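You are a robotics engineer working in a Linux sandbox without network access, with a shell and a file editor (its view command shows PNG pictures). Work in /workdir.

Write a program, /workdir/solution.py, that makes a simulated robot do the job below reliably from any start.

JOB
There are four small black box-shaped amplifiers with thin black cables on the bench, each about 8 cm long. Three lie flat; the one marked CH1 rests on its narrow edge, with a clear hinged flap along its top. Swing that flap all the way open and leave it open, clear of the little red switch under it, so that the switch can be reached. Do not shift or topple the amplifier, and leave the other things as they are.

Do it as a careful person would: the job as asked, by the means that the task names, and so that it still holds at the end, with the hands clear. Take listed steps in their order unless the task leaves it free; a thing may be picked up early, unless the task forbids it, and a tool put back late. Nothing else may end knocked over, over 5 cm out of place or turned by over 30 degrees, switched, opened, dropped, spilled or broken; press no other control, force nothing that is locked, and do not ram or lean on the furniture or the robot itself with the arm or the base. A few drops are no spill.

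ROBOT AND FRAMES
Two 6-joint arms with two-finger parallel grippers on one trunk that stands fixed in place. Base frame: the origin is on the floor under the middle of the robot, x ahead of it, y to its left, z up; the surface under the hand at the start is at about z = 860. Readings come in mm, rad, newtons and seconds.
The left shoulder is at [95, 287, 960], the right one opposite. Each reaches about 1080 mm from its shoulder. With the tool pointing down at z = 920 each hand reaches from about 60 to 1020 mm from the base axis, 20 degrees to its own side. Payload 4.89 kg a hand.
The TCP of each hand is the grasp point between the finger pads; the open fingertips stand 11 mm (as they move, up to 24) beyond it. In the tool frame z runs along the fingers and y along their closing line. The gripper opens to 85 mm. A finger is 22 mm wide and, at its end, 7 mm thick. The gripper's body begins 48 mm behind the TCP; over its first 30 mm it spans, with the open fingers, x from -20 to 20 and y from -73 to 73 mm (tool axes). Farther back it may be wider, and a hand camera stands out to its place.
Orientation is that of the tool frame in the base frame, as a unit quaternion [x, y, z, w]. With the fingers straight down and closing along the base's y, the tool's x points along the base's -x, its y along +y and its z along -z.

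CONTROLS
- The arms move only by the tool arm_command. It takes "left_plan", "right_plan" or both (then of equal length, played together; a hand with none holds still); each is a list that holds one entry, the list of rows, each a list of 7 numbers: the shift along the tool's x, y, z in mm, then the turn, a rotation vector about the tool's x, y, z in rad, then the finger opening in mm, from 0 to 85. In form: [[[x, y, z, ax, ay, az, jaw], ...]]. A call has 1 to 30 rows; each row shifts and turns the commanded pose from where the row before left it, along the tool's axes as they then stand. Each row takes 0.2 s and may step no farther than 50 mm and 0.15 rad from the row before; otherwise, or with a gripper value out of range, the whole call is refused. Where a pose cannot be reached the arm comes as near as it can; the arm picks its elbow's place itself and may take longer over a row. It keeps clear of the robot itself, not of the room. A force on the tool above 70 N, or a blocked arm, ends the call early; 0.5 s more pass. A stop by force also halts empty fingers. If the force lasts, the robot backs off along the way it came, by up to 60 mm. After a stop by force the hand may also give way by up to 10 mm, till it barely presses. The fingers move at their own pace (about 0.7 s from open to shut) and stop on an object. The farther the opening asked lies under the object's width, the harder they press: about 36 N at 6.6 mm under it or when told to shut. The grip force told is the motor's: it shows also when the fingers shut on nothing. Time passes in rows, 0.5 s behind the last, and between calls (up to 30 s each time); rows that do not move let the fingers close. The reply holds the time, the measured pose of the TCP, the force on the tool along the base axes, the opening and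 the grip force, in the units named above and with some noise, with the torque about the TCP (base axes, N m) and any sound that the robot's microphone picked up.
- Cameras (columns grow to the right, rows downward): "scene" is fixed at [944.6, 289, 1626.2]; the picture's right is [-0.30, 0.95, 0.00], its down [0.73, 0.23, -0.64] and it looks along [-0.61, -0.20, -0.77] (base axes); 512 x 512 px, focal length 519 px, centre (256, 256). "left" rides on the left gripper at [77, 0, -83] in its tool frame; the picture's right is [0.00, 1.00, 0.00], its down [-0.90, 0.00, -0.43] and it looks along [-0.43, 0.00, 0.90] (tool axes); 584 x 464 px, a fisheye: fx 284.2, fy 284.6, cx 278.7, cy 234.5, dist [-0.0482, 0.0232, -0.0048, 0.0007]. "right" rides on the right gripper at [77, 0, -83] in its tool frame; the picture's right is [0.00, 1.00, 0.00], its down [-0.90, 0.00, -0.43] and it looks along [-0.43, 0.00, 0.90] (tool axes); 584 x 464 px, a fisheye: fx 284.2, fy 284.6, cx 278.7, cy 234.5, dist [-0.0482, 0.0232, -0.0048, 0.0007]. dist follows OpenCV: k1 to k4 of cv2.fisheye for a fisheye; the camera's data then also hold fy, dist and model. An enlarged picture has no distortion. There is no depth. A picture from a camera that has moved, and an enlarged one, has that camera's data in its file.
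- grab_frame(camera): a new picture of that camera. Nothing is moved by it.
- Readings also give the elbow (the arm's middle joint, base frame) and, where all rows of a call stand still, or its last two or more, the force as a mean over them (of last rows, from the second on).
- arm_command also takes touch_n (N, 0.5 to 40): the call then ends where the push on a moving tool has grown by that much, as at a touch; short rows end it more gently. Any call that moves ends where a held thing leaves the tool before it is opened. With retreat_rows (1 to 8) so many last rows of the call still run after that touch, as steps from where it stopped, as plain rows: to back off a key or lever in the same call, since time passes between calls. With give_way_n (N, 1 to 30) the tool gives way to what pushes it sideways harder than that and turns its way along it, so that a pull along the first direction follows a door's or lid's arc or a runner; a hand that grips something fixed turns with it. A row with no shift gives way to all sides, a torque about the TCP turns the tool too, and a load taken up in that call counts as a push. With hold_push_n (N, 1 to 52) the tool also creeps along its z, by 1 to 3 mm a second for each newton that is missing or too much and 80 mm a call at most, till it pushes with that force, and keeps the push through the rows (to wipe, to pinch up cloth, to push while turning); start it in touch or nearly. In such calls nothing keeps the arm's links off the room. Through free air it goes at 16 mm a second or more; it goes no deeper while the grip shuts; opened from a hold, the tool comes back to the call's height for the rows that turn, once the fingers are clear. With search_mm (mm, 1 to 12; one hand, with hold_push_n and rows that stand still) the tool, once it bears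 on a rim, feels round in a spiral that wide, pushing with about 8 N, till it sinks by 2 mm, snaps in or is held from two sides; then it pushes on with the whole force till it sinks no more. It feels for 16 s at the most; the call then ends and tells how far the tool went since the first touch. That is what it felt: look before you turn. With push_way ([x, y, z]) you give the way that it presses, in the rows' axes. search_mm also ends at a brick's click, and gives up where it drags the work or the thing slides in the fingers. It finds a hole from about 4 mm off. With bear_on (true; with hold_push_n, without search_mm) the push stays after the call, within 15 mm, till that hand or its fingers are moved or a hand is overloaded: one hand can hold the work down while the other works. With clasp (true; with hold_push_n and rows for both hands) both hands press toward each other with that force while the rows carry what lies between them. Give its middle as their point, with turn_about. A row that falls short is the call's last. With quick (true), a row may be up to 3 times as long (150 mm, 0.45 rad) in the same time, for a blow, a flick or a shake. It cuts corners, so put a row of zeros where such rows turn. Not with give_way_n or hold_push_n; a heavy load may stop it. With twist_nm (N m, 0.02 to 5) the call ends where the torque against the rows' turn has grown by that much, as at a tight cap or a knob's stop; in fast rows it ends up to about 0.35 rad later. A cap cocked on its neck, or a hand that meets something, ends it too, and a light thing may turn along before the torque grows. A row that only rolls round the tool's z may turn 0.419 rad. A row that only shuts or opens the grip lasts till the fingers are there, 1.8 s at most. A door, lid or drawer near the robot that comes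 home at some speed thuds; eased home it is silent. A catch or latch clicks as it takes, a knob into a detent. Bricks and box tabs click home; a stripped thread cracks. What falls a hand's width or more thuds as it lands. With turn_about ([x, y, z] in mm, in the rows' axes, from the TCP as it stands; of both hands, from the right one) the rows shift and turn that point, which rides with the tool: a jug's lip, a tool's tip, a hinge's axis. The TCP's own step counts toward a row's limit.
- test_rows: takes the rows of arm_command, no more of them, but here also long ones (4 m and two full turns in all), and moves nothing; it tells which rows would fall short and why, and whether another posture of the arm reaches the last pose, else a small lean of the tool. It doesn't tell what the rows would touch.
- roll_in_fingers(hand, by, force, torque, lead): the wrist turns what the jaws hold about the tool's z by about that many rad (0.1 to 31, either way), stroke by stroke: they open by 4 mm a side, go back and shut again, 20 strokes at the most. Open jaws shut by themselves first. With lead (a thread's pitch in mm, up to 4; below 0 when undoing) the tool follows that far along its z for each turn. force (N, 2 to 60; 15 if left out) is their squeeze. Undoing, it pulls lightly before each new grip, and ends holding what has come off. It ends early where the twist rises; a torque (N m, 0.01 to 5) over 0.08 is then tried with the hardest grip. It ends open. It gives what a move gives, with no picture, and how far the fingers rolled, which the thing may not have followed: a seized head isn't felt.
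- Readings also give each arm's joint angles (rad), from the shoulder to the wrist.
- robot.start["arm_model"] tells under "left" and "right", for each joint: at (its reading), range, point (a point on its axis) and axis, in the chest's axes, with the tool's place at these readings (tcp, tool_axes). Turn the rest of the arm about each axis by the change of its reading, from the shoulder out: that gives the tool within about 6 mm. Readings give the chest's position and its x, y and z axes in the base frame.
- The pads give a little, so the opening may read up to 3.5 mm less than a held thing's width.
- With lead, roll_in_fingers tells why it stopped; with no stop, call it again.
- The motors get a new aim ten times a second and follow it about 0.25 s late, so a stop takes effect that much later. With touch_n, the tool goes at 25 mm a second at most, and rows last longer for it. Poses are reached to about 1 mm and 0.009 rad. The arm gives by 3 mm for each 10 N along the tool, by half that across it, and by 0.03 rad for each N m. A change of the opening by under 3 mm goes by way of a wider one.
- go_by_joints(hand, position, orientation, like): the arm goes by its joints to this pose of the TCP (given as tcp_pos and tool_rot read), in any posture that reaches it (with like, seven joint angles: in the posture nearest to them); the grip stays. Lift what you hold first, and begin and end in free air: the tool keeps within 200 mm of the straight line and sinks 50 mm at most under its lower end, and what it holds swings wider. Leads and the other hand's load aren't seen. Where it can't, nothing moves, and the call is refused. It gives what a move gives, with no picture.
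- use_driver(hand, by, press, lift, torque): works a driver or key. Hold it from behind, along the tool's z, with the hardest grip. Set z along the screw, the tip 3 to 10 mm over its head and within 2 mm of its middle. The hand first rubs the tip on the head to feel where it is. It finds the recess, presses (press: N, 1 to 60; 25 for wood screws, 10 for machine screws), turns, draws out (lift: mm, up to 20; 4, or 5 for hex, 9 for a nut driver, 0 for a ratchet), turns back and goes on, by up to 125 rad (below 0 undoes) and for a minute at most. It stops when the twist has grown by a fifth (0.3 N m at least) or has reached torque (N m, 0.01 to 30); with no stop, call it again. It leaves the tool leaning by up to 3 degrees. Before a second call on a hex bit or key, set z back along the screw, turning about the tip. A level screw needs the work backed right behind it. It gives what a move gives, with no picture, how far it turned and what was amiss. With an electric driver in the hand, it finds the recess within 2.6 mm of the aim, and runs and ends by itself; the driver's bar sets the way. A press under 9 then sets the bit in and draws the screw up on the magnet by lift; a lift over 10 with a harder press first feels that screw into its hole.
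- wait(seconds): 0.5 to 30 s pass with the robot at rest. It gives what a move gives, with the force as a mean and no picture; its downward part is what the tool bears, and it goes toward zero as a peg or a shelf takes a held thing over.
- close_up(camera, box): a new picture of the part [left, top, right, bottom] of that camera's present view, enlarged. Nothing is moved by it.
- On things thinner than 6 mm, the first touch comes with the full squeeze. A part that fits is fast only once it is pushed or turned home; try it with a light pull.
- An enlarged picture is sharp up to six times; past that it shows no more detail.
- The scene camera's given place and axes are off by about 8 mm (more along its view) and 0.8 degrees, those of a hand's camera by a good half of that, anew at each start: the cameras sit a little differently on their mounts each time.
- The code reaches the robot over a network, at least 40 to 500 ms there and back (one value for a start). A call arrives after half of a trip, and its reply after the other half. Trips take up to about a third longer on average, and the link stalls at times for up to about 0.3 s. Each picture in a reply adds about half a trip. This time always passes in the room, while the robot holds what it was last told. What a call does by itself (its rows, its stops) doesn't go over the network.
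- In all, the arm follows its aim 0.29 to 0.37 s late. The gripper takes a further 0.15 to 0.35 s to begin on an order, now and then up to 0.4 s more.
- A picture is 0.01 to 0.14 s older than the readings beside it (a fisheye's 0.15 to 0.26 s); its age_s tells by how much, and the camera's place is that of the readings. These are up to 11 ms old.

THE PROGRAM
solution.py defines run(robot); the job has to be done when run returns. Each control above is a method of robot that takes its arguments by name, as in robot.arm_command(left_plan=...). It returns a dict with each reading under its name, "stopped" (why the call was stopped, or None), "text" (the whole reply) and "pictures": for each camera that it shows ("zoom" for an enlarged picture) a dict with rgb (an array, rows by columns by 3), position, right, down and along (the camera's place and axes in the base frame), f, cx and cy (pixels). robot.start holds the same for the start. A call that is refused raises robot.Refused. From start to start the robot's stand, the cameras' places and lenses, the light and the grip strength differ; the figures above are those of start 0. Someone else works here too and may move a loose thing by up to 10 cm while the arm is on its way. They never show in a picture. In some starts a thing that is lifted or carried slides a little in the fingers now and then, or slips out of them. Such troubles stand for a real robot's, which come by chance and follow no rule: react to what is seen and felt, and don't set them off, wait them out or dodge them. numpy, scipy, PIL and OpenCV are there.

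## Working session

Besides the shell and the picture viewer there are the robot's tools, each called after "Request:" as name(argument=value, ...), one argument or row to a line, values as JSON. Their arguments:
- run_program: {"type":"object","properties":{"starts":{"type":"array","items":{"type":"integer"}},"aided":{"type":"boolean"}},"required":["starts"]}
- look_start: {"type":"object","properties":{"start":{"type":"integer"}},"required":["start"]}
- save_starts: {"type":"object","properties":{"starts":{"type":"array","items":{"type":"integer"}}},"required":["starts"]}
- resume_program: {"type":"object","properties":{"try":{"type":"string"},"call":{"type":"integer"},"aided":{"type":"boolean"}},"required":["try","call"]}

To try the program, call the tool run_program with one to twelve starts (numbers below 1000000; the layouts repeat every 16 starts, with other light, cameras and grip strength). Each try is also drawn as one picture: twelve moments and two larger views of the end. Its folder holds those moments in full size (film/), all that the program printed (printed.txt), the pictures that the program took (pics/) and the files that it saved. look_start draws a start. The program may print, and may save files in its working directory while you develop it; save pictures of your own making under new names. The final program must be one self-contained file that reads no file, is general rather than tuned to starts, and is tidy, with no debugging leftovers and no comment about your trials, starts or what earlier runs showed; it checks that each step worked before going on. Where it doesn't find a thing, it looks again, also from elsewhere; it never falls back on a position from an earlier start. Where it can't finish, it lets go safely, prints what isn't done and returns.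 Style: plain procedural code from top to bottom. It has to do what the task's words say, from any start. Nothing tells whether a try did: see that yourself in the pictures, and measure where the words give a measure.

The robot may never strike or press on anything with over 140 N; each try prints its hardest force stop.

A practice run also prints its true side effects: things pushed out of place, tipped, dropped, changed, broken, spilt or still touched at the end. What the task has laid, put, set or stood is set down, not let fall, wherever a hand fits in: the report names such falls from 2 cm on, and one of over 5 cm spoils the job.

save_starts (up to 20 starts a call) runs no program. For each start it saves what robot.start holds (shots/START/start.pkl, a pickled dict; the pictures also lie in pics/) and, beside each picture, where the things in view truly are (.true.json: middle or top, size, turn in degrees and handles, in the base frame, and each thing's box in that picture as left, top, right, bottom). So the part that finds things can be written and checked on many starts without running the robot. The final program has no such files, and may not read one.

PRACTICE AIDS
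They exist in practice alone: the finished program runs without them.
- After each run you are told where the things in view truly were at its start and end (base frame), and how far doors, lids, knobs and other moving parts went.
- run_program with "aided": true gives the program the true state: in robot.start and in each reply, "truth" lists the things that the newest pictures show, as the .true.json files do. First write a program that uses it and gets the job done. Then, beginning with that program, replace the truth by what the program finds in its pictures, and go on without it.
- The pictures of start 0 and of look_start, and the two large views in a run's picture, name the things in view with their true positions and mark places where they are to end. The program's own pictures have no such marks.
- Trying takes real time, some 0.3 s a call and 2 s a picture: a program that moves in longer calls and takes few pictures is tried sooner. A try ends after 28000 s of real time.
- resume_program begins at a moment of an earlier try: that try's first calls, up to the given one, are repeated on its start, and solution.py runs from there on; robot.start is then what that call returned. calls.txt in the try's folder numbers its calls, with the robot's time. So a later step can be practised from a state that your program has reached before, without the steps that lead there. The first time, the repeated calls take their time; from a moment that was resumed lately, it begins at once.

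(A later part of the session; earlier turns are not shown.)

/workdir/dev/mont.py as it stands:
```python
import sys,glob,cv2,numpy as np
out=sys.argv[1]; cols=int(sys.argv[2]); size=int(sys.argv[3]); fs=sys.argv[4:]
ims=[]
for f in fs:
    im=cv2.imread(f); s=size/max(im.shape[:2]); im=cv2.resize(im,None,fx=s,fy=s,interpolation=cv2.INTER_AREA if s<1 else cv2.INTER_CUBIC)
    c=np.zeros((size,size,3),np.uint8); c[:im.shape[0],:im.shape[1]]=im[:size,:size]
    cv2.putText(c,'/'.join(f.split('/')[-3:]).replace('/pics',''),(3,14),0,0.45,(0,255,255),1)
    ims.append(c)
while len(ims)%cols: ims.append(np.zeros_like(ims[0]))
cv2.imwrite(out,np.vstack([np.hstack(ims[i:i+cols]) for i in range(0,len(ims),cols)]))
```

View /workdir/pics/m.png

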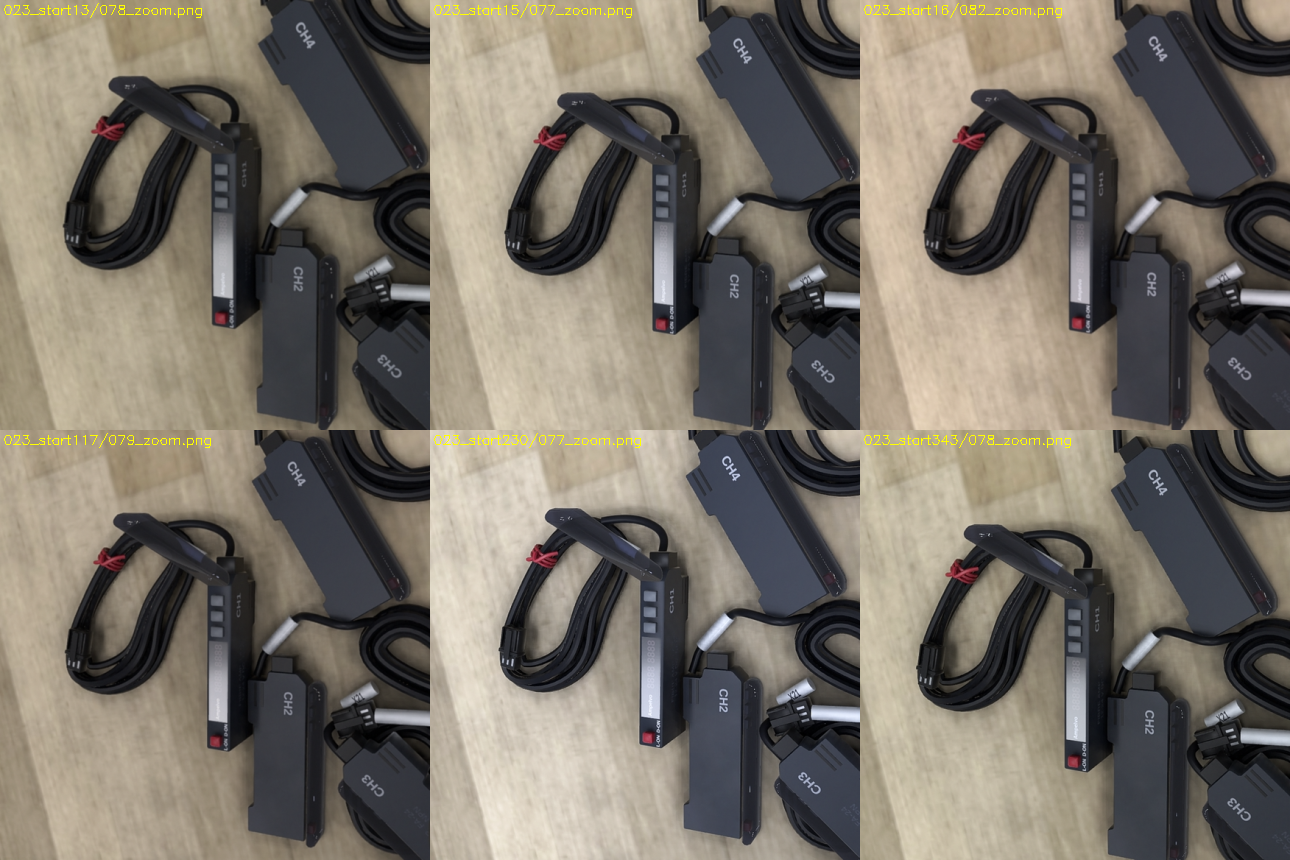

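Request:
run_program(
  starts=[4051,5268,61234,70009,812345,999983],
)

```text
start 4051: the program ran to its end; ended at 99 s after 68 calls; force stops 0; side effects: none; picture: runs/024_start4051/film.png
truly, at the start (base frame, mm): fibre amplifier cover middle [567.0, 66.0, 888.0], turned to -0.0 degrees (shut 0.0, open 110.0); carton lid middle [477.0, -312.0, 972.0], turned to -0.0 degrees (shut 0.0, open 175.0); parts carton middle [475.0, -312.0, 916.0], turned 91.0 degrees; grey sensor lead middle [570.0, -170.0, 866.0]; grey cable coil middle [509.0, -98.0, 867.0], turned -10.0 degrees; angled pick head plunger middle [636.0, -143.0, 873.0], slid to -0.0 (shut 0.0, open 5.0); side pick head plunger middle [638.0, -216.0, 872.0], slid to -0.0 (shut 0.0, open 5.0); angled pick head middle [626.0, -94.0, 871.0], turned 49.0 degrees; grey sensor lead middle [615.0, -282.0, 876.0]; side pick head middle [675.0, -178.0, 871.0], turned -89.0 degrees; sprung pick pad middle [628.0, -57.0, 875.0], slid to -0.0 (shut 0.0, open 3.0); grey sensor lead middle [664.0, -102.0, 870.0]; grey cable coil middle [624.0, -319.0, 866.0], turned 162.0 degrees; upright head plunger middle [672.0, -324.0, 877.0], slid to -0.0 (shut 0.0, open 5.0); fibre amplifier cover middle [622.0, -13.0, 874.0], turned to 0.0 degrees (shut 0.0, open 110.0); grey cable coil middle [666.0, -58.0, 865.0], turned 31.0 degrees
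truly, at the end (base frame, mm): fibre amplifier cover middle [580.0, 112.0, 917.0], turned to 110.0 degrees (shut 0.0, open 110.0); fibre amplifier mode switch middle [560.0, 40.0, 886.0], slid to 0.0 (shut 0.0, open 3.0); fibre amplifier middle [569.0, 72.0, 872.0], turned 75.0 degrees; black sensor lead middle [603.0, 30.0, 874.0]; fibre amplifier middle [577.0, 29.0, 865.0], turned 76.0 degrees; black sensor lead middle [577.0, 65.0, 864.0]; black sensor lead middle [610.0, 76.0, 868.0]; fibre amplifier cover middle [590.0, 20.0, 865.0], turned to 0.0 degrees (shut 0.0, open 110.0); fibre amplifier middle [631.0, 1.0, 876.0], turned 124.0 degrees; fibre amplifier cover middle [622.0, -13.0, 874.0], turned to 0.0 degrees (shut 0.0, open 110.0); cable marker sleeve middle [587.0, 74.0, 863.0], turned 35.0 degrees; black cable coil middle [520.0, 96.0, 870.0], turned 47.0 degrees; black cable coil middle [624.0, 14.0, 867.0], turned -97.0 degrees; black sensor lead middle [568.0, 121.0, 867.0]; fibre amplifier middle [613.0, 112.0, 867.0], turned 108.0 degrees; fibre amplifier cover middle [629.0, 111.0, 868.0], turned to -0.0 degrees (shut 0.0, open 110.0)
truly, parts that move: fibre amplifier cover turns from 0 (shut) to 110 (open) degrees: -0 at the start, -0 to 110 on the way, 110 at the end; carton lid turns from 0 (shut) to 175 (open) degrees: -0 at the start, -0 to -0 on the way, -0 at the end; angled pick head plunger slides from 0 (shut) to 5 (open) mm: -0 at the start, -0 to -0 on the way, -0 at the end; side pick head plunger slides from 0 (shut) to 5 (open) mm: -0 at the start, -0 to -0 on the way, -0 at the end; sprung pick pad slides from 0 (shut) to 3 (open) mm: -0 at the start, -0 to -0 on the way, -0 at the end; upright head plunger slides from 0 (shut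) to 5 (open) mm: -0 at the start, -0 to -0 on the way, -0 at the end; fibre amplifier cover turns from 0 (shut) to 110 (open) degrees: 0 at the start, 0 to 0 on the way, 0 at the end; fibre amplifier cover turns from 0 (shut) to 110 (open) degrees: 0 at the start, 0 to 0 on the way, 0 at the end
The flap is all the way open.

start 5268: the program ran to its end; ended at 103 s after 68 calls; force stops 0; side effects: none; picture: runs/024_start5268/film.png
truly, at the start (base frame, mm): fibre amplifier cover middle [617.0, 16.0, 888.0], turned to -0.0 degrees (shut 0.0, open 110.0); carton lid middle [527.0, -362.0, 972.0], turned to -0.0 degrees (shut 0.0, open 175.0); parts carton middle [525.0, -362.0, 916.0], turned 91.0 degrees; grey sensor lead middle [620.0, -220.0, 866.0]; grey cable coil middle [559.0, -148.0, 867.0], turned -10.0 degrees; grey sensor lead middle [665.0, -332.0, 876.0]; side pick head plunger middle [688.0, -266.0, 872.0], slid to -0.0 (shut 0.0, open 5.0); angled pick head plunger middle [686.0, -193.0, 873.0], slid to -0.0 (shut 0.0, open 5.0); angled pick head middle [676.0, -144.0, 871.0], turned 49.0 degrees; side pick head middle [725.0, -228.0, 871.0], turned -89.0 degrees; sprung pick pad middle [735.0, -188.0, 876.0], slid to -0.0 (shut 0.0, open 3.0); sprung pick pad middle [678.0, -107.0, 875.0], slid to -0.0 (shut 0.0, open 3.0); grey cable coil middle [674.0, -369.0, 866.0], turned 162.0 degrees; grey sensor lead middle [714.0, -152.0, 870.0]; black sensor lead middle [650.0, 113.0, 865.0]; black sensor lead middle [618.0, 71.0, 867.0]
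truly, at the end (base frame, mm): fibre amplifier cover middle [629.0, 62.0, 917.0], turned to 110.0 degrees (shut 0.0, open 110.0); fibre amplifier mode switch middle [609.0, -10.0, 886.0], slid to 0.0 (shut 0.0, open 3.0); fibre amplifier middle [618.0, 22.0, 872.0], turned 75.0 degrees; black sensor lead middle [653.0, -20.0, 874.0]; fibre amplifier middle [627.0, -21.0, 865.0], turned 76.0 degrees; black sensor lead middle [627.0, 15.0, 864.0]; black sensor lead middle [660.0, 26.0, 868.0]; fibre amplifier cover middle [640.0, -30.0, 865.0], turned to 0.0 degrees (shut 0.0, open 110.0); fibre amplifier middle [681.0, -49.0, 876.0], turned 124.0 degrees; cable marker sleeve middle [637.0, 24.0, 863.0], turned 35.0 degrees; fibre amplifier cover middle [672.0, -63.0, 874.0], turned to 0.0 degrees (shut 0.0, open 110.0); black cable coil middle [570.0, 46.0, 870.0], turned 47.0 degrees; black sensor lead middle [618.0, 70.0, 867.0]; black cable coil middle [674.0, -36.0, 867.0], turned -97.0 degrees; fibre amplifier middle [663.0, 62.0, 867.0], turned 108.0 degrees; fibre amplifier cover middle [679.0, 61.0, 868.0], turned to -0.0 degrees (shut 0.0, open 110.0)
truly, parts that move: fibre amplifier cover turns from 0 (shut) to 110 (open) degrees: -0 at the start, -0 to -0 on the way, -0 at the end; carton lid turns from 0 (shut) to 175 (open) degrees: -0 at the start, -0 to -0 on the way, -0 at the end; side pick head plunger slides from 0 (shut) to 5 (open) mm: -0 at the start, -0 to -0 on the way, -0 at the end; angled pick head plunger slides from 0 (shut) to 5 (open) mm: -0 at the start, -0 to -0 on the way, -0 at the end; sprung pick pad slides from 0 (shut) to 3 (open) mm: -0 at the start, -0 to -0 on the way, -0 at the end; fibre amplifier cover turns from 0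 (shut) to 110 (open) degrees: -0 at the start, -0 to 110 on the way, 110 at the end; upright head plunger slides from 0 (shut) to 5 (open) mm: -0 at the start, -0 to -0 on the way, -0 at the end; fibre amplifier cover turns from 0 (shut) to 110 (open) degrees: 0 at the start, 0 to 0 on the way, 0 at the end
The flap is all the way open.

start 61234: the program ran to its end; ended at 129 s after 69 calls; force stops 0; side effects: none; picture: runs/024_start61234/film.png
truly, at the start (base frame, mm): fibre amplifier cover middle [617.0, -34.0, 888.0], turned to -0.0 degrees (shut 0.0, open 110.0); carton lid middle [527.0, -412.0, 972.0], turned to -0.0 degrees (shut 0.0, open 175.0); grey cable coil middle [559.0, -198.0, 867.0], turned -10.0 degrees; parts carton middle [525.0, -412.0, 916.0], turned 91.0 degrees; grey sensor lead middle [620.0, -270.0, 866.0]; angled pick head middle [676.0, -194.0, 871.0], turned 49.0 degrees; angled pick head plunger middle [686.0, -243.0, 873.0], slid to -0.0 (shut 0.0, open 5.0); sprung pick pad middle [678.0, -157.0, 875.0], slid to -0.0 (shut 0.0, open 3.0); side pick head plunger middle [688.0, -316.0, 872.0], slid to -0.0 (shut 0.0, open 5.0); fibre amplifier cover middle [672.0, -113.0, 874.0], turned to 0.0 degrees (shut 0.0, open 110.0); grey sensor lead middle [665.0, -382.0, 876.0]; fibre amplifier middle [627.0, -71.0, 865.0], turned 76.0 degrees; grey sensor lead middle [714.0, -202.0, 870.0]; fibre amplifier cover middle [640.0, -80.0, 865.0], turned to 0.0 degrees (shut 0.0, open 110.0); fibre amplifier middle [681.0, -99.0, 876.0], turned 124.0 degrees; sprung pick pad middle [735.0, -238.0, 876.0], slid to -0.0 (shut 0.0, open 3.0)
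truly, at the end (base frame, mm): fibre amplifier cover middle [629.0, 12.0, 917.0], turned to 110.0 degrees (shut 0.0, open 110.0); fibre amplifier mode switch middle [610.0, -61.0, 886.0], slid to 0.0 (shut 0.0, open 3.0); fibre amplifier middle [619.0, -28.0, 872.0], turned 75.0 degrees; black sensor lead middle [653.0, -70.0, 874.0]; fibre amplifier middle [629.0, -74.0, 865.0], turned 74.0 degrees; black sensor lead middle [627.0, -36.0, 864.0]; black sensor lead middle [661.0, -24.0, 868.0]; fibre amplifier cover middle [642.0, -84.0, 865.0], turned to -0.0 degrees (shut 0.0, open 110.0); fibre amplifier middle [682.0, -99.0, 876.0], turned 124.0 degrees; cable marker sleeve middle [637.0, -27.0, 863.0], turned 35.0 degrees; fibre amplifier cover middle [672.0, -113.0, 874.0], turned to 0.0 degrees (shut 0.0, open 110.0); black cable coil middle [570.0, -4.0, 870.0], turned 47.0 degrees; black sensor lead middle [617.0, 20.0, 867.0]; black cable coil middle [674.0, -86.0, 867.0], turned -97.0 degrees; fibre amplifier middle [663.0, 12.0, 866.0], turned 108.0 degrees; fibre amplifier cover middle [679.0, 12.0, 868.0], turned to -0.0 degrees (shut 0.0, open 110.0)
truly, parts that move: fibre amplifier cover turns from 0 (shut) to 110 (open) degrees: -0 at the start, -0 to 110 on the way, 110 at the end; carton lid turns from 0 (shut) to 175 (open) degrees: -0 at the start, -0 to -0 on the way, -0 at the end; angled pick head plunger slides from 0 (shut) to 5 (open) mm: -0 at the start, -0 to -0 on the way, -0 at the end; sprung pick pad slides from 0 (shut) to 3 (open) mm: -0 at the start, -0 to -0 on the way, -0 at the end; side pick head plunger slides from 0 (shut) to 5 (open) mm: -0 at the start, -0 to -0 on the way, -0 at the end; fibre amplifier cover turns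 from 0 (shut) to 110 (open) degrees: 0 at the start, 0 to 0 on the way, 0 at the end; fibre amplifier cover turns from 0 (shut) to 110 (open) degrees: 0 at the start, 0 to 0 on the way, 0 at the end; fibre amplifier cover turns from 0 (shut) to 110 (open) degrees: -0 at the start, -0 to -0 on the way, -0 at the end
The flap is all the way open.

start 70009: the program ran to its end; ended at 106 s after 68 calls; force stops 0; side effects: none; picture: runs/024_start70009/film.png
truly, at the start (base frame, mm): fibre amplifier cover middle [617.0, 16.0, 888.0], turned to -0.0 degrees (shut 0.0, open 110.0); carton lid middle [527.0, -362.0, 972.0], turned to -0.0 degrees (shut 0.0, open 175.0); parts carton middle [525.0, -362.0, 916.0], turned 91.0 degrees; grey sensor lead middle [620.0, -220.0, 866.0]; grey cable coil middle [559.0, -148.0, 867.0], turned -10.0 degrees; grey sensor lead middle [665.0, -332.0, 876.0]; side pick head plunger middle [688.0, -266.0, 872.0], slid to -0.0 (shut 0.0, open 5.0); angled pick head plunger middle [686.0, -193.0, 873.0], slid to -0.0 (shut 0.0, open 5.0); angled pick head middle [676.0, -144.0, 871.0], turned 49.0 degrees; side pick head middle [725.0, -228.0, 871.0], turned -89.0 degrees; grey cable coil middle [674.0, -369.0, 866.0], turned 162.0 degrees; sprung pick pad middle [735.0, -188.0, 876.0], slid to -0.0 (shut 0.0, open 3.0); sprung pick pad middle [678.0, -107.0, 875.0], slid to -0.0 (shut 0.0, open 3.0); grey sensor lead middle [714.0, -152.0, 870.0]; upright head plunger middle [722.0, -374.0, 877.0], slid to -0.0 (shut 0.0, open 5.0); fibre amplifier cover middle [672.0, -63.0, 874.0], turned to 0.0 degrees (shut 0.0, open 110.0)
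truly, at the end (base frame, mm): fibre amplifier cover middle [630.0, 63.0, 917.0], turned to 110.0 degrees (shut 0.0, open 110.0); fibre amplifier mode switch middle [611.0, -10.0, 886.0], slid to 0.0 (shut 0.0, open 3.0); fibre amplifier middle [619.0, 22.0, 872.0], turned 75.0 degrees; black sensor lead middle [654.0, -20.0, 874.0]; black sensor lead middle [627.0, 12.0, 864.0]; fibre amplifier middle [629.0, -26.0, 865.0], turned 76.0 degrees; black sensor lead middle [660.0, 25.0, 868.0]; fibre amplifier cover middle [643.0, -35.0, 865.0], turned to -0.0 degrees (shut 0.0, open 110.0); fibre amplifier middle [682.0, -49.0, 876.0], turned 124.0 degrees; cable marker sleeve middle [636.0, 21.0, 863.0], turned 37.0 degrees; fibre amplifier cover middle [672.0, -63.0, 874.0], turned to 0.0 degrees (shut 0.0, open 110.0); black cable coil middle [570.0, 46.0, 870.0], turned 47.0 degrees; black sensor lead middle [618.0, 71.0, 867.0]; black cable coil middle [674.0, -36.0, 867.0], turned -97.0 degrees; fibre amplifier middle [663.0, 62.0, 866.0], turned 108.0 degrees; fibre amplifier cover middle [679.0, 61.0, 868.0], turned to -0.0 degrees (shut 0.0, open 110.0)
truly, parts that move: fibre amplifier cover turns from 0 (shut) to 110 (open) degrees: -0 at the start, -0 to 1.2 on the way, 1.2 at the end; carton lid turns from 0 (shut) to 175 (open) degrees: -0 at the start, -0 to -0 on the way, -0 at the end; side pick head plunger slides from 0 (shut) to 5 (open) mm: -0 at the start, -0 to -0 on the way, -0 at the end; angled pick head plunger slides from 0 (shut) to 5 (open) mm: -0 at the start, -0 to -0 on the way, -0 at the end; sprung pick pad slides from 0 (shut) to 3 (open) mm: -0 at the start, -0 to -0 on the way, -0 at the end; upright head plunger slides from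 0 (shut) to 5 (open) mm: -0 at the start, -0 to -0 on the way, -0 at the end; fibre amplifier cover turns from 0 (shut) to 110 (open) degrees: 0 at the start, 0 to 0 on the way, 0 at the end; fibre amplifier cover turns from 0 (shut) to 110 (open) degrees: 0 at the start, 0 to 0 on the way, 0 at the end
The flap is all the way open.

start 812345: the program ran to its end; ended at 105 s after 68 calls; force stops 0; side effects: none; picture: runs/024_start812345/film.png
truly, at the start (base frame, mm): fibre amplifier cover middle [617.0, 16.0, 888.0], turned to -0.0 degrees (shut 0.0, open 110.0); carton lid middle [527.0, -362.0, 972.0], turned to -0.0 degrees (shut 0.0, open 175.0); black sensor lead middle [618.0, 71.0, 867.0]; black sensor lead middle [650.0, 113.0, 865.0]; black cable coil middle [570.0, 46.0, 870.0], turned 47.0 degrees; cable marker sleeve middle [665.0, 135.0, 863.0], turned 38.0 degrees; fibre amplifier middle [619.0, 22.0, 872.0], turned 75.0 degrees; fibre amplifier middle [663.0, 62.0, 867.0], turned 108.0 degrees; fibre amplifier cover middle [679.0, 61.0, 868.0], turned to -0.0 degrees (shut 0.0, open 110.0); black sensor lead middle [710.0, 141.0, 863.0]; parts carton middle [525.0, -362.0, 916.0], turned 91.0 degrees; cable marker sleeve middle [637.0, 24.0, 863.0], turned 35.0 degrees; black sensor lead middle [660.0, 26.0, 868.0]; black cable coil middle [709.0, 99.0, 864.0], turned 90.0 degrees; fibre amplifier middle [627.0, -21.0, 865.0], turned 76.0 degrees; slot sensor plug middle [755.0, 236.0, 864.0], turned -55.0 degrees
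truly, at the end (base frame, mm): fibre amplifier cover middle [629.0, 63.0, 917.0], turned to 110.0 degrees (shut 0.0, open 110.0); fibre amplifier mode switch middle [611.0, -9.0, 886.0], slid to 0.0 (shut 0.0, open 3.0); fibre amplifier middle [619.0, 23.0, 872.0], turned 75.0 degrees; black sensor lead middle [653.0, -20.0, 874.0]; fibre amplifier middle [627.0, -21.0, 865.0], turned 76.0 degrees; black sensor lead middle [627.0, 15.0, 864.0]; black sensor lead middle [660.0, 26.0, 868.0]; fibre amplifier cover middle [640.0, -30.0, 865.0], turned to 0.0 degrees (shut 0.0, open 110.0); fibre amplifier middle [681.0, -49.0, 876.0], turned 124.0 degrees; cable marker sleeve middle [637.0, 24.0, 863.0], turned 35.0 degrees; fibre amplifier cover middle [672.0, -63.0, 874.0], turned to 0.0 degrees (shut 0.0, open 110.0); black cable coil middle [570.0, 46.0, 870.0], turned 48.0 degrees; black sensor lead middle [617.0, 71.0, 867.0]; black cable coil middle [674.0, -36.0, 867.0], turned -97.0 degrees; fibre amplifier middle [663.0, 62.0, 867.0], turned 108.0 degrees; fibre amplifier cover middle [679.0, 61.0, 868.0], turned to -0.0 degrees (shut 0.0, open 110.0)
truly, parts that move: fibre amplifier cover turns from 0 (shut) to 110 (open) degrees: -0 at the start, -0 to -0 on the way, -0 at the end; carton lid turns from 0 (shut) to 175 (open) degrees: -0 at the start, -0 to -0 on the way, -0 at the end; fibre amplifier cover turns from 0 (shut) to 110 (open) degrees: -0 at the start, -0 to -0 on the way, -0 at the end; fibre amplifier cover turns from 0 (shut) to 110 (open) degrees: -0 at the start, -0 to -0 on the way, -0 at the end; side pick head plunger slides from 0 (shut) to 5 (open) mm: -0 at the start, -0 to -0 on the way, -0 at the end; angled pick head plunger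 slides from 0 (shut) to 5 (open) mm: -0 at the start, -0 to -0 on the way, -0 at the end; upright head plunger slides from 0 (shut) to 5 (open) mm: -0 at the start, -0 to -0 on the way, -0 at the end; sprung pick pad slides from 0 (shut) to 3 (open) mm: -0 at the start, -0 to -0 on the way, -0 at the end
The flap is all the way open.

start 999983: the program ran to its end; ended at 104 s after 68 calls; force stops 0; side effects: none; picture: runs/024_start999983/film.png
truly, at the start (base frame, mm): fibre amplifier cover middle [617.0, -33.0, 888.0], turned to -0.0 degrees (shut 0.0, open 110.0); carton lid middle [527.0, -412.0, 972.0], turned to -0.0 degrees (shut 0.0, open 175.0); side pick head plunger middle [688.0, -316.0, 872.0], slid to -0.0 (shut 0.0, open 5.0); grey sensor lead middle [665.0, -381.0, 876.0]; side pick head middle [725.0, -278.0, 871.0], turned -89.0 degrees; angled pick head plunger middle [686.0, -242.0, 873.0], slid to -0.0 (shut 0.0, open 5.0); grey sensor lead middle [621.0, -270.0, 866.0]; sprung pick pad middle [735.0, -238.0, 876.0], slid to -0.0 (shut 0.0, open 3.0); angled pick head middle [676.0, -194.0, 871.0], turned 49.0 degrees; upright head plunger middle [722.0, -424.0, 877.0], slid to -0.0 (shut 0.0, open 5.0); sprung pick pad middle [777.0, -375.0, 877.0], slid to -0.0 (shut 0.0, open 3.0); grey cable coil middle [674.0, -419.0, 866.0], turned 162.0 degrees; grey sensor lead middle [715.0, -202.0, 870.0]; black sensor lead middle [782.0, -281.0, 868.0]; parts carton middle [526.0, -412.0, 916.0], turned 91.0 degrees; upright pick head middle [760.0, -402.0, 873.0], turned -93.0 degrees
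truly, at the end (base frame, mm): fibre amplifier cover middle [629.0, 12.0, 917.0], turned to 110.0 degrees (shut 0.0, open 110.0); fibre amplifier mode switch middle [610.0, -60.0, 886.0], slid to 0.0 (shut 0.0, open 3.0); fibre amplifier middle [618.0, -28.0, 872.0], turned 75.0 degrees; black sensor lead middle [653.0, -70.0, 874.0]; fibre amplifier middle [627.0, -71.0, 865.0], turned 76.0 degrees; black sensor lead middle [627.0, -35.0, 864.0]; black sensor lead middle [660.0, -24.0, 868.0]; fibre amplifier cover middle [640.0, -80.0, 865.0], turned to 0.0 degrees (shut 0.0, open 110.0); fibre amplifier middle [682.0, -99.0, 876.0], turned 124.0 degrees; cable marker sleeve middle [637.0, -26.0, 863.0], turned 35.0 degrees; fibre amplifier cover middle [672.0, -112.0, 874.0], turned to 0.0 degrees (shut 0.0, open 110.0); black cable coil middle [570.0, -4.0, 870.0], turned 48.0 degrees; black sensor lead middle [617.0, 21.0, 867.0]; black cable coil middle [674.0, -86.0, 867.0], turned -97.0 degrees; fibre amplifier middle [663.0, 13.0, 867.0], turned 108.0 degrees; fibre amplifier cover middle [679.0, 12.0, 868.0], turned to -0.0 degrees (shut 0.0, open 110.0)
truly, parts that move: fibre amplifier cover turns from 0 (shut) to 110 (open) degrees: -0 at the start, -0 to -0 on the way, -0 at the end; carton lid turns from 0 (shut) to 175 (open) degrees: -0 at the start, -0 to -0 on the way, -0 at the end; side pick head plunger slides from 0 (shut) to 5 (open) mm: -0 at the start, -0 to -0 on the way, -0 at the end; angled pick head plunger slides from 0 (shut) to 5 (open) mm: -0 at the start, -0 to -0 on the way, -0 at the end; sprung pick pad slides from 0 (shut) to 3 (open) mm: -0 at the start, -0 to -0 on the way, -0 at the end; upright head plunger slides from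 0 (shut) to 5 (open) mm: -0 at the start, -0 to -0 on the way, -0 at the end; fibre amplifier cover turns from 0 (shut) to 110 (open) degrees: -0 at the start, -0 to 1.3 on the way, 1.3 at the end; fibre amplifier cover turns from 0 (shut) to 110 (open) degrees: -0 at the start, -0 to -0 on the way, -0 at the end
The flap is all the way open.
```

```bash
cd /workdir; python3 dev/mont.py pics/m.png 3 430 $(for s in 4051 5268 61234 70009 812345 999983; do ls runs/024_start$s/pics/*zoom.png | tail -2 | head -1; done); for d in runs/023_* runs/024_*; do cmp $d/solution.py solution.py; cat $d/printed.txt; done | sort | uniq -c; sed -n 1,12p solution.py; sed -n 455,580p solution.py
```

```text
     12 The flap is all the way open.
"""Swing open the clear flap of the amplifier that stands on its narrow edge.

A hand's camera finds the amplifier by its red switch and its outline. The fingertips pinch the flap and
swing it out of its catch; then they go under it, shut, and push it round to its stop. The right hand
works, and the left takes over if it can't finish. Lengths are in mm, angles in rad.
"""
import cv2
import numpy as np
from scipy.ndimage import map_coordinates
from scipy.spatial.transform import Rotation

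UP = np.array([0.0, 0.0, 1.0])

def approach(arm, state, angle, hover):
    """Go to the hover pose and take a last look; gives the pose to work by, a hair away from any close neighbour."""
    if not travel(arm, *hover):
        raise OutOfReach("the place over the flap is out of reach")
    pic = look_at(arm, place(state[POSE], MIDDLE), 58)
    seen, support = best_fit([pic], state, angle, [(0, 0), (0, 5)], ON_BENCH)
    if support[0] < 0.25 or moved(state, seen) > 2.0:
        raise Trouble("the amplifier is not where it was measured")
    return np.r_[place(state[POSE], np.array([0.0, 0.5 * freer_side(pic, state), 0.0])), state[3]]


# ---------------------------------------------------------------- the job

def leaning(arm, pose, lean):
    """Tool axes with the fingers closing across the amplifier and the hand leaning towards the flap's free end."""
    heading = work_heading(arm, pose)
    return tool_axes(heading, -np.sign(np.cos(heading - pose[3])) * lean)


def pinch_pose(arm, pose, angle, press=0.0, above=0.0):
    """Fingertips astride the flap as it stands at this angle; `press` turns them on, to hold the hinge end down."""
    axes = leaning(arm, pose, -angle - press)
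    return place(pose, swung(PINCH_PLACE, angle)) + UP * above - axes[:, 2] * FINGER_LENGTH, axes


def push_pose(arm, pose, radius, angle, above=0.0):
    """The shut fingertips' upper edge at this radius and angle about the hinge."""
    axes = leaning(arm, pose, PUSH_LEAN)
    edge = place(pose, swung(HINGE + [radius, 0, 0], angle)) + UP * above
    return edge - axes @ [np.sign(axes[2, 0]) * FINGER_HALF_WIDTH, 0, FINGER_LENGTH], axes


def unlatch(arm, state, angle):
    """Pinch the flap and swing it ajar; gives the angle that it should have now.

    The catch holds more than the amplifier weighs, so the grip presses the hinge end onto the bench meanwhile.
    """
    arm["jaw"] = JAW_ASTRIDE
    pose = approach(arm, state, angle, pinch_pose(arm, state[POSE], angle, above=30))
    grip = pinch_pose(arm, pose, angle)
    presses, reserve = np.radians([2.0, 3.0]), np.radians(1.5)
    for goal in np.radians([30, 26, 22]):
        if reachable(arm, [grip] + [pinch_pose(arm, pose, goal, presses[-1] + reserve, above) for above in (0, 50)]):
            break
    else:
        raise OutOfReach("the flap's arc is out of reach")
    go(arm, [pinch_pose(arm, pose, angle, above=12)])
    go(arm, [grip], step=4, rest=2, touch_n=5)
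    settle(arm, *grip)
    set_jaw(arm, JAW_PINCH)
    if abs(sensed(arm, "grip_width") - FLAP_WIDTH) > 1.5 or sensed(arm, "gripper_force") < 5:
        raise Trouble("the fingers did not take hold of the flap")
    unloaded = sensed(arm, "contact_force")[2]
    for press in presses:
        go(arm, [pinch_pose(arm, pose, angle, press)], rest=4)
        if sensed(arm, "contact_force")[2] - unloaded > HOLD_DOWN_N:
            break
    swings = (goal - angle) * np.linspace(0, 1, 25)[1:] ** 1.5
    go(arm, [pinch_pose(arm, pose, angle + swing, press + min(swing / 4, reserve)) for swing in swings])
    set_jaw(arm, JAW_ASTRIDE)
    go(arm, [pinch_pose(arm, pose, goal, press + reserve, above=50)], step=15)
    return goal


def push_open(arm, state, angle):
    """Put the shut fingertips under the flap and push it round to its stop; gives the angle that it should have now."""
    arm["jaw"] = JAW_SHUT
    pose = approach(arm, state, angle, push_pose(arm, state[POSE], 76, 0.0, above=95))
    first, last = angle - np.radians(9), STOP + np.radians(1.5)
    entry = [push_pose(arm, pose, 76, first, above=20), push_pose(arm, pose, 76, first), push_pose(arm, pose, PUSH_RADIUS, first)]
    arc = [push_pose(arm, pose, PUSH_RADIUS, a) for a in np.linspace(first, last, int((last - first) / 0.05) + 2)[1:]]
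    leave = [push_pose(arm, pose, PUSH_RADIUS, a) for a in np.radians([109, 106, 95])] + [push_pose(arm, pose, 110, np.pi / 2)]
    if not reachable(arm, entry + arc[::3] + leave):
        raise OutOfReach("the flap's arc is out of reach")
    go(arm, entry[:1], step=20)
    go(arm, entry[1:2], step=5, rest=2, touch_n=5)
    settle(arm, *entry[1])
    go(arm, entry[2:], step=5, touch_n=5)
    go(arm, arc, rest=1)
    go(arm, leave, step=15)
    return STOP


def let_go(arm, height):
    """Free the flap, if it is pinched, and lift the hand clear of it."""
    if arm["jaw"] == JAW_PINCH:
        set_jaw(arm, JAW_ASTRIDE)
    rise(arm, height)


def next_step(arm, state, angle):
    """Do the step that the flap's angle calls for; gives the angle that it should have now."""
    try:
        return unlatch(arm, state, angle) if angle < AJAR else push_open(arm, state, angle)
    except OutOfReach:
        raise
    except Trouble as trouble:
        print("Looking again, since", trouble)
        let_go(arm, BENCH + 150)
        return angle


def run(robot):
    right, left = new_arm(robot, "right"), new_arm(robot, "left")
    angle, done = 0.0, False
    for arm, idle, aside in ((right, left, 450.0), (left, right, -450.0)):
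        try:
            travel(idle, np.array([500.0, aside, BENCH + 300]), tool_axes(np.pi))
            state = find(arm, np.zeros(6), angle)
            for _ in range(7):
                angle = next_step(arm, state, angle)
                state, angle = inspect(arm, state, angle)
                done = angle > OPEN_ENOUGH
                if done:
                    break
        except (Trouble, robot.Refused) as trouble:
            print(f"The {arm['hand']} hand gives up, since", trouble)
        try:
            let_go(arm, BENCH + 250)
        except (Trouble, robot.Refused) as trouble:
            print(f"The {arm['hand']} hand could not be lifted clear, since", trouble)
            break
        if done:
            break
    print("The flap is all the way open." if done else "Not done: the flap was not seen all the way open.")
```

View /workdir/pics/m.png

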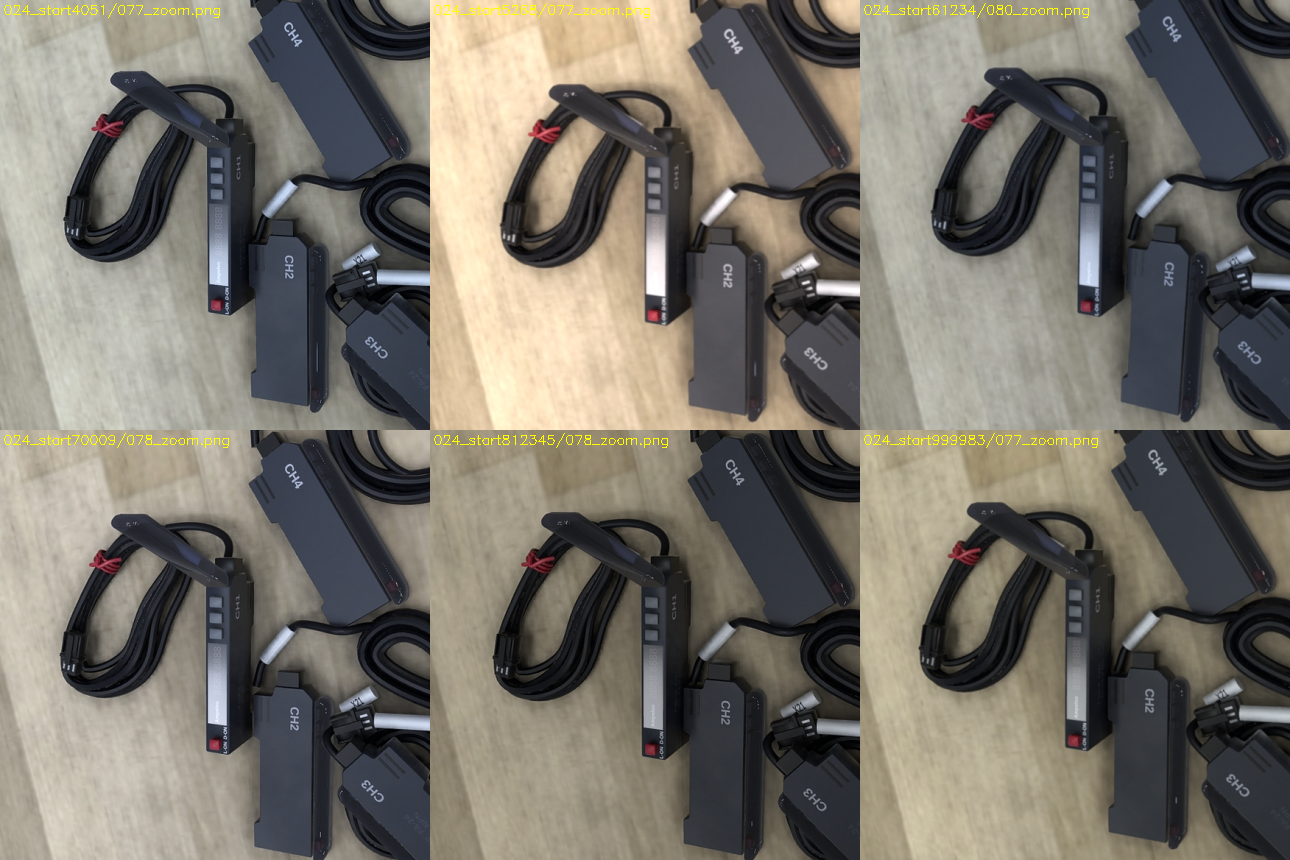

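View /workdir/runs/024_start70009/film.png

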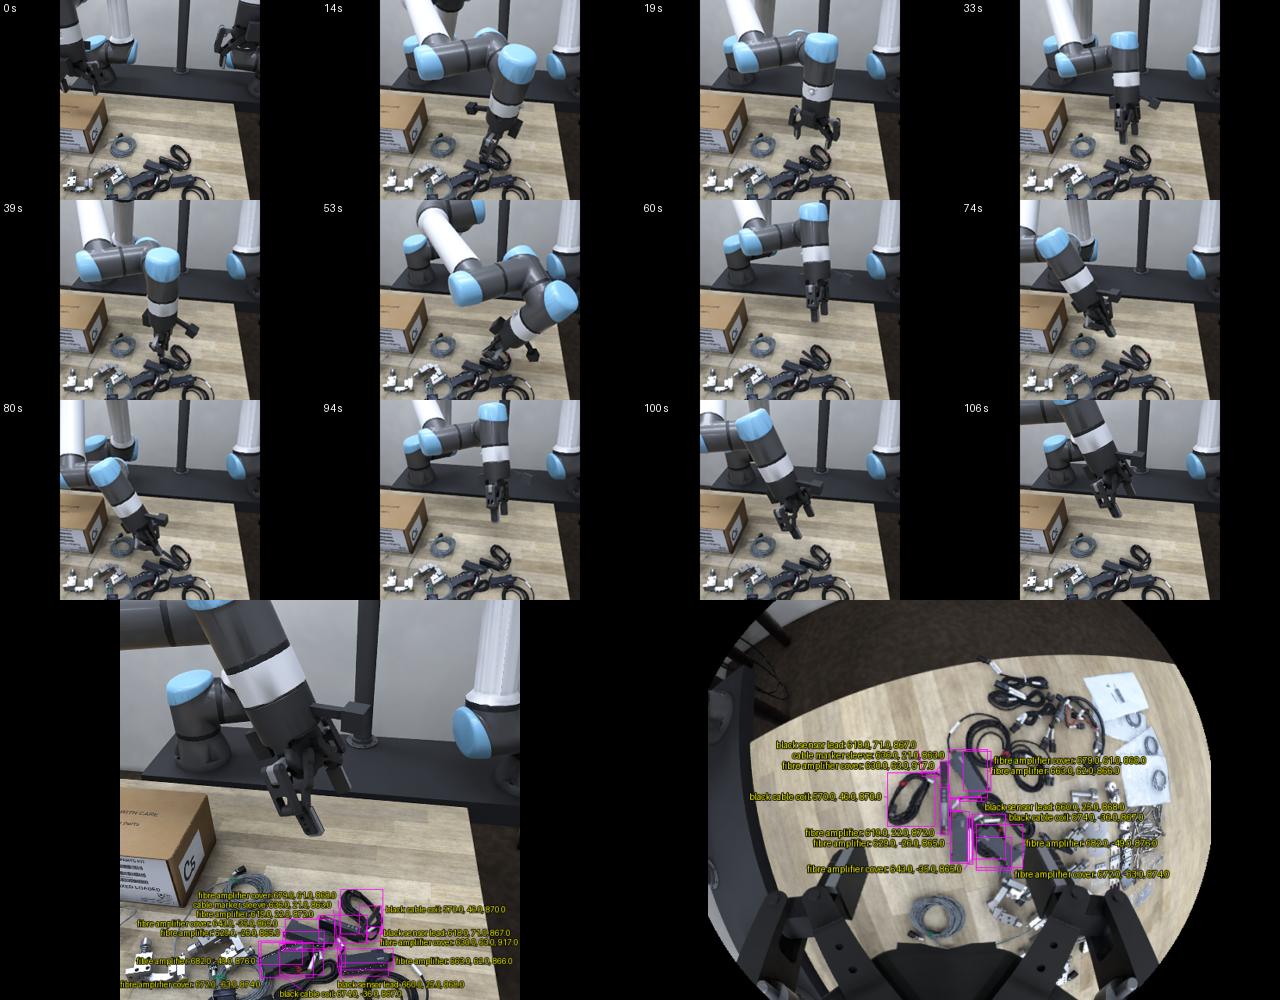

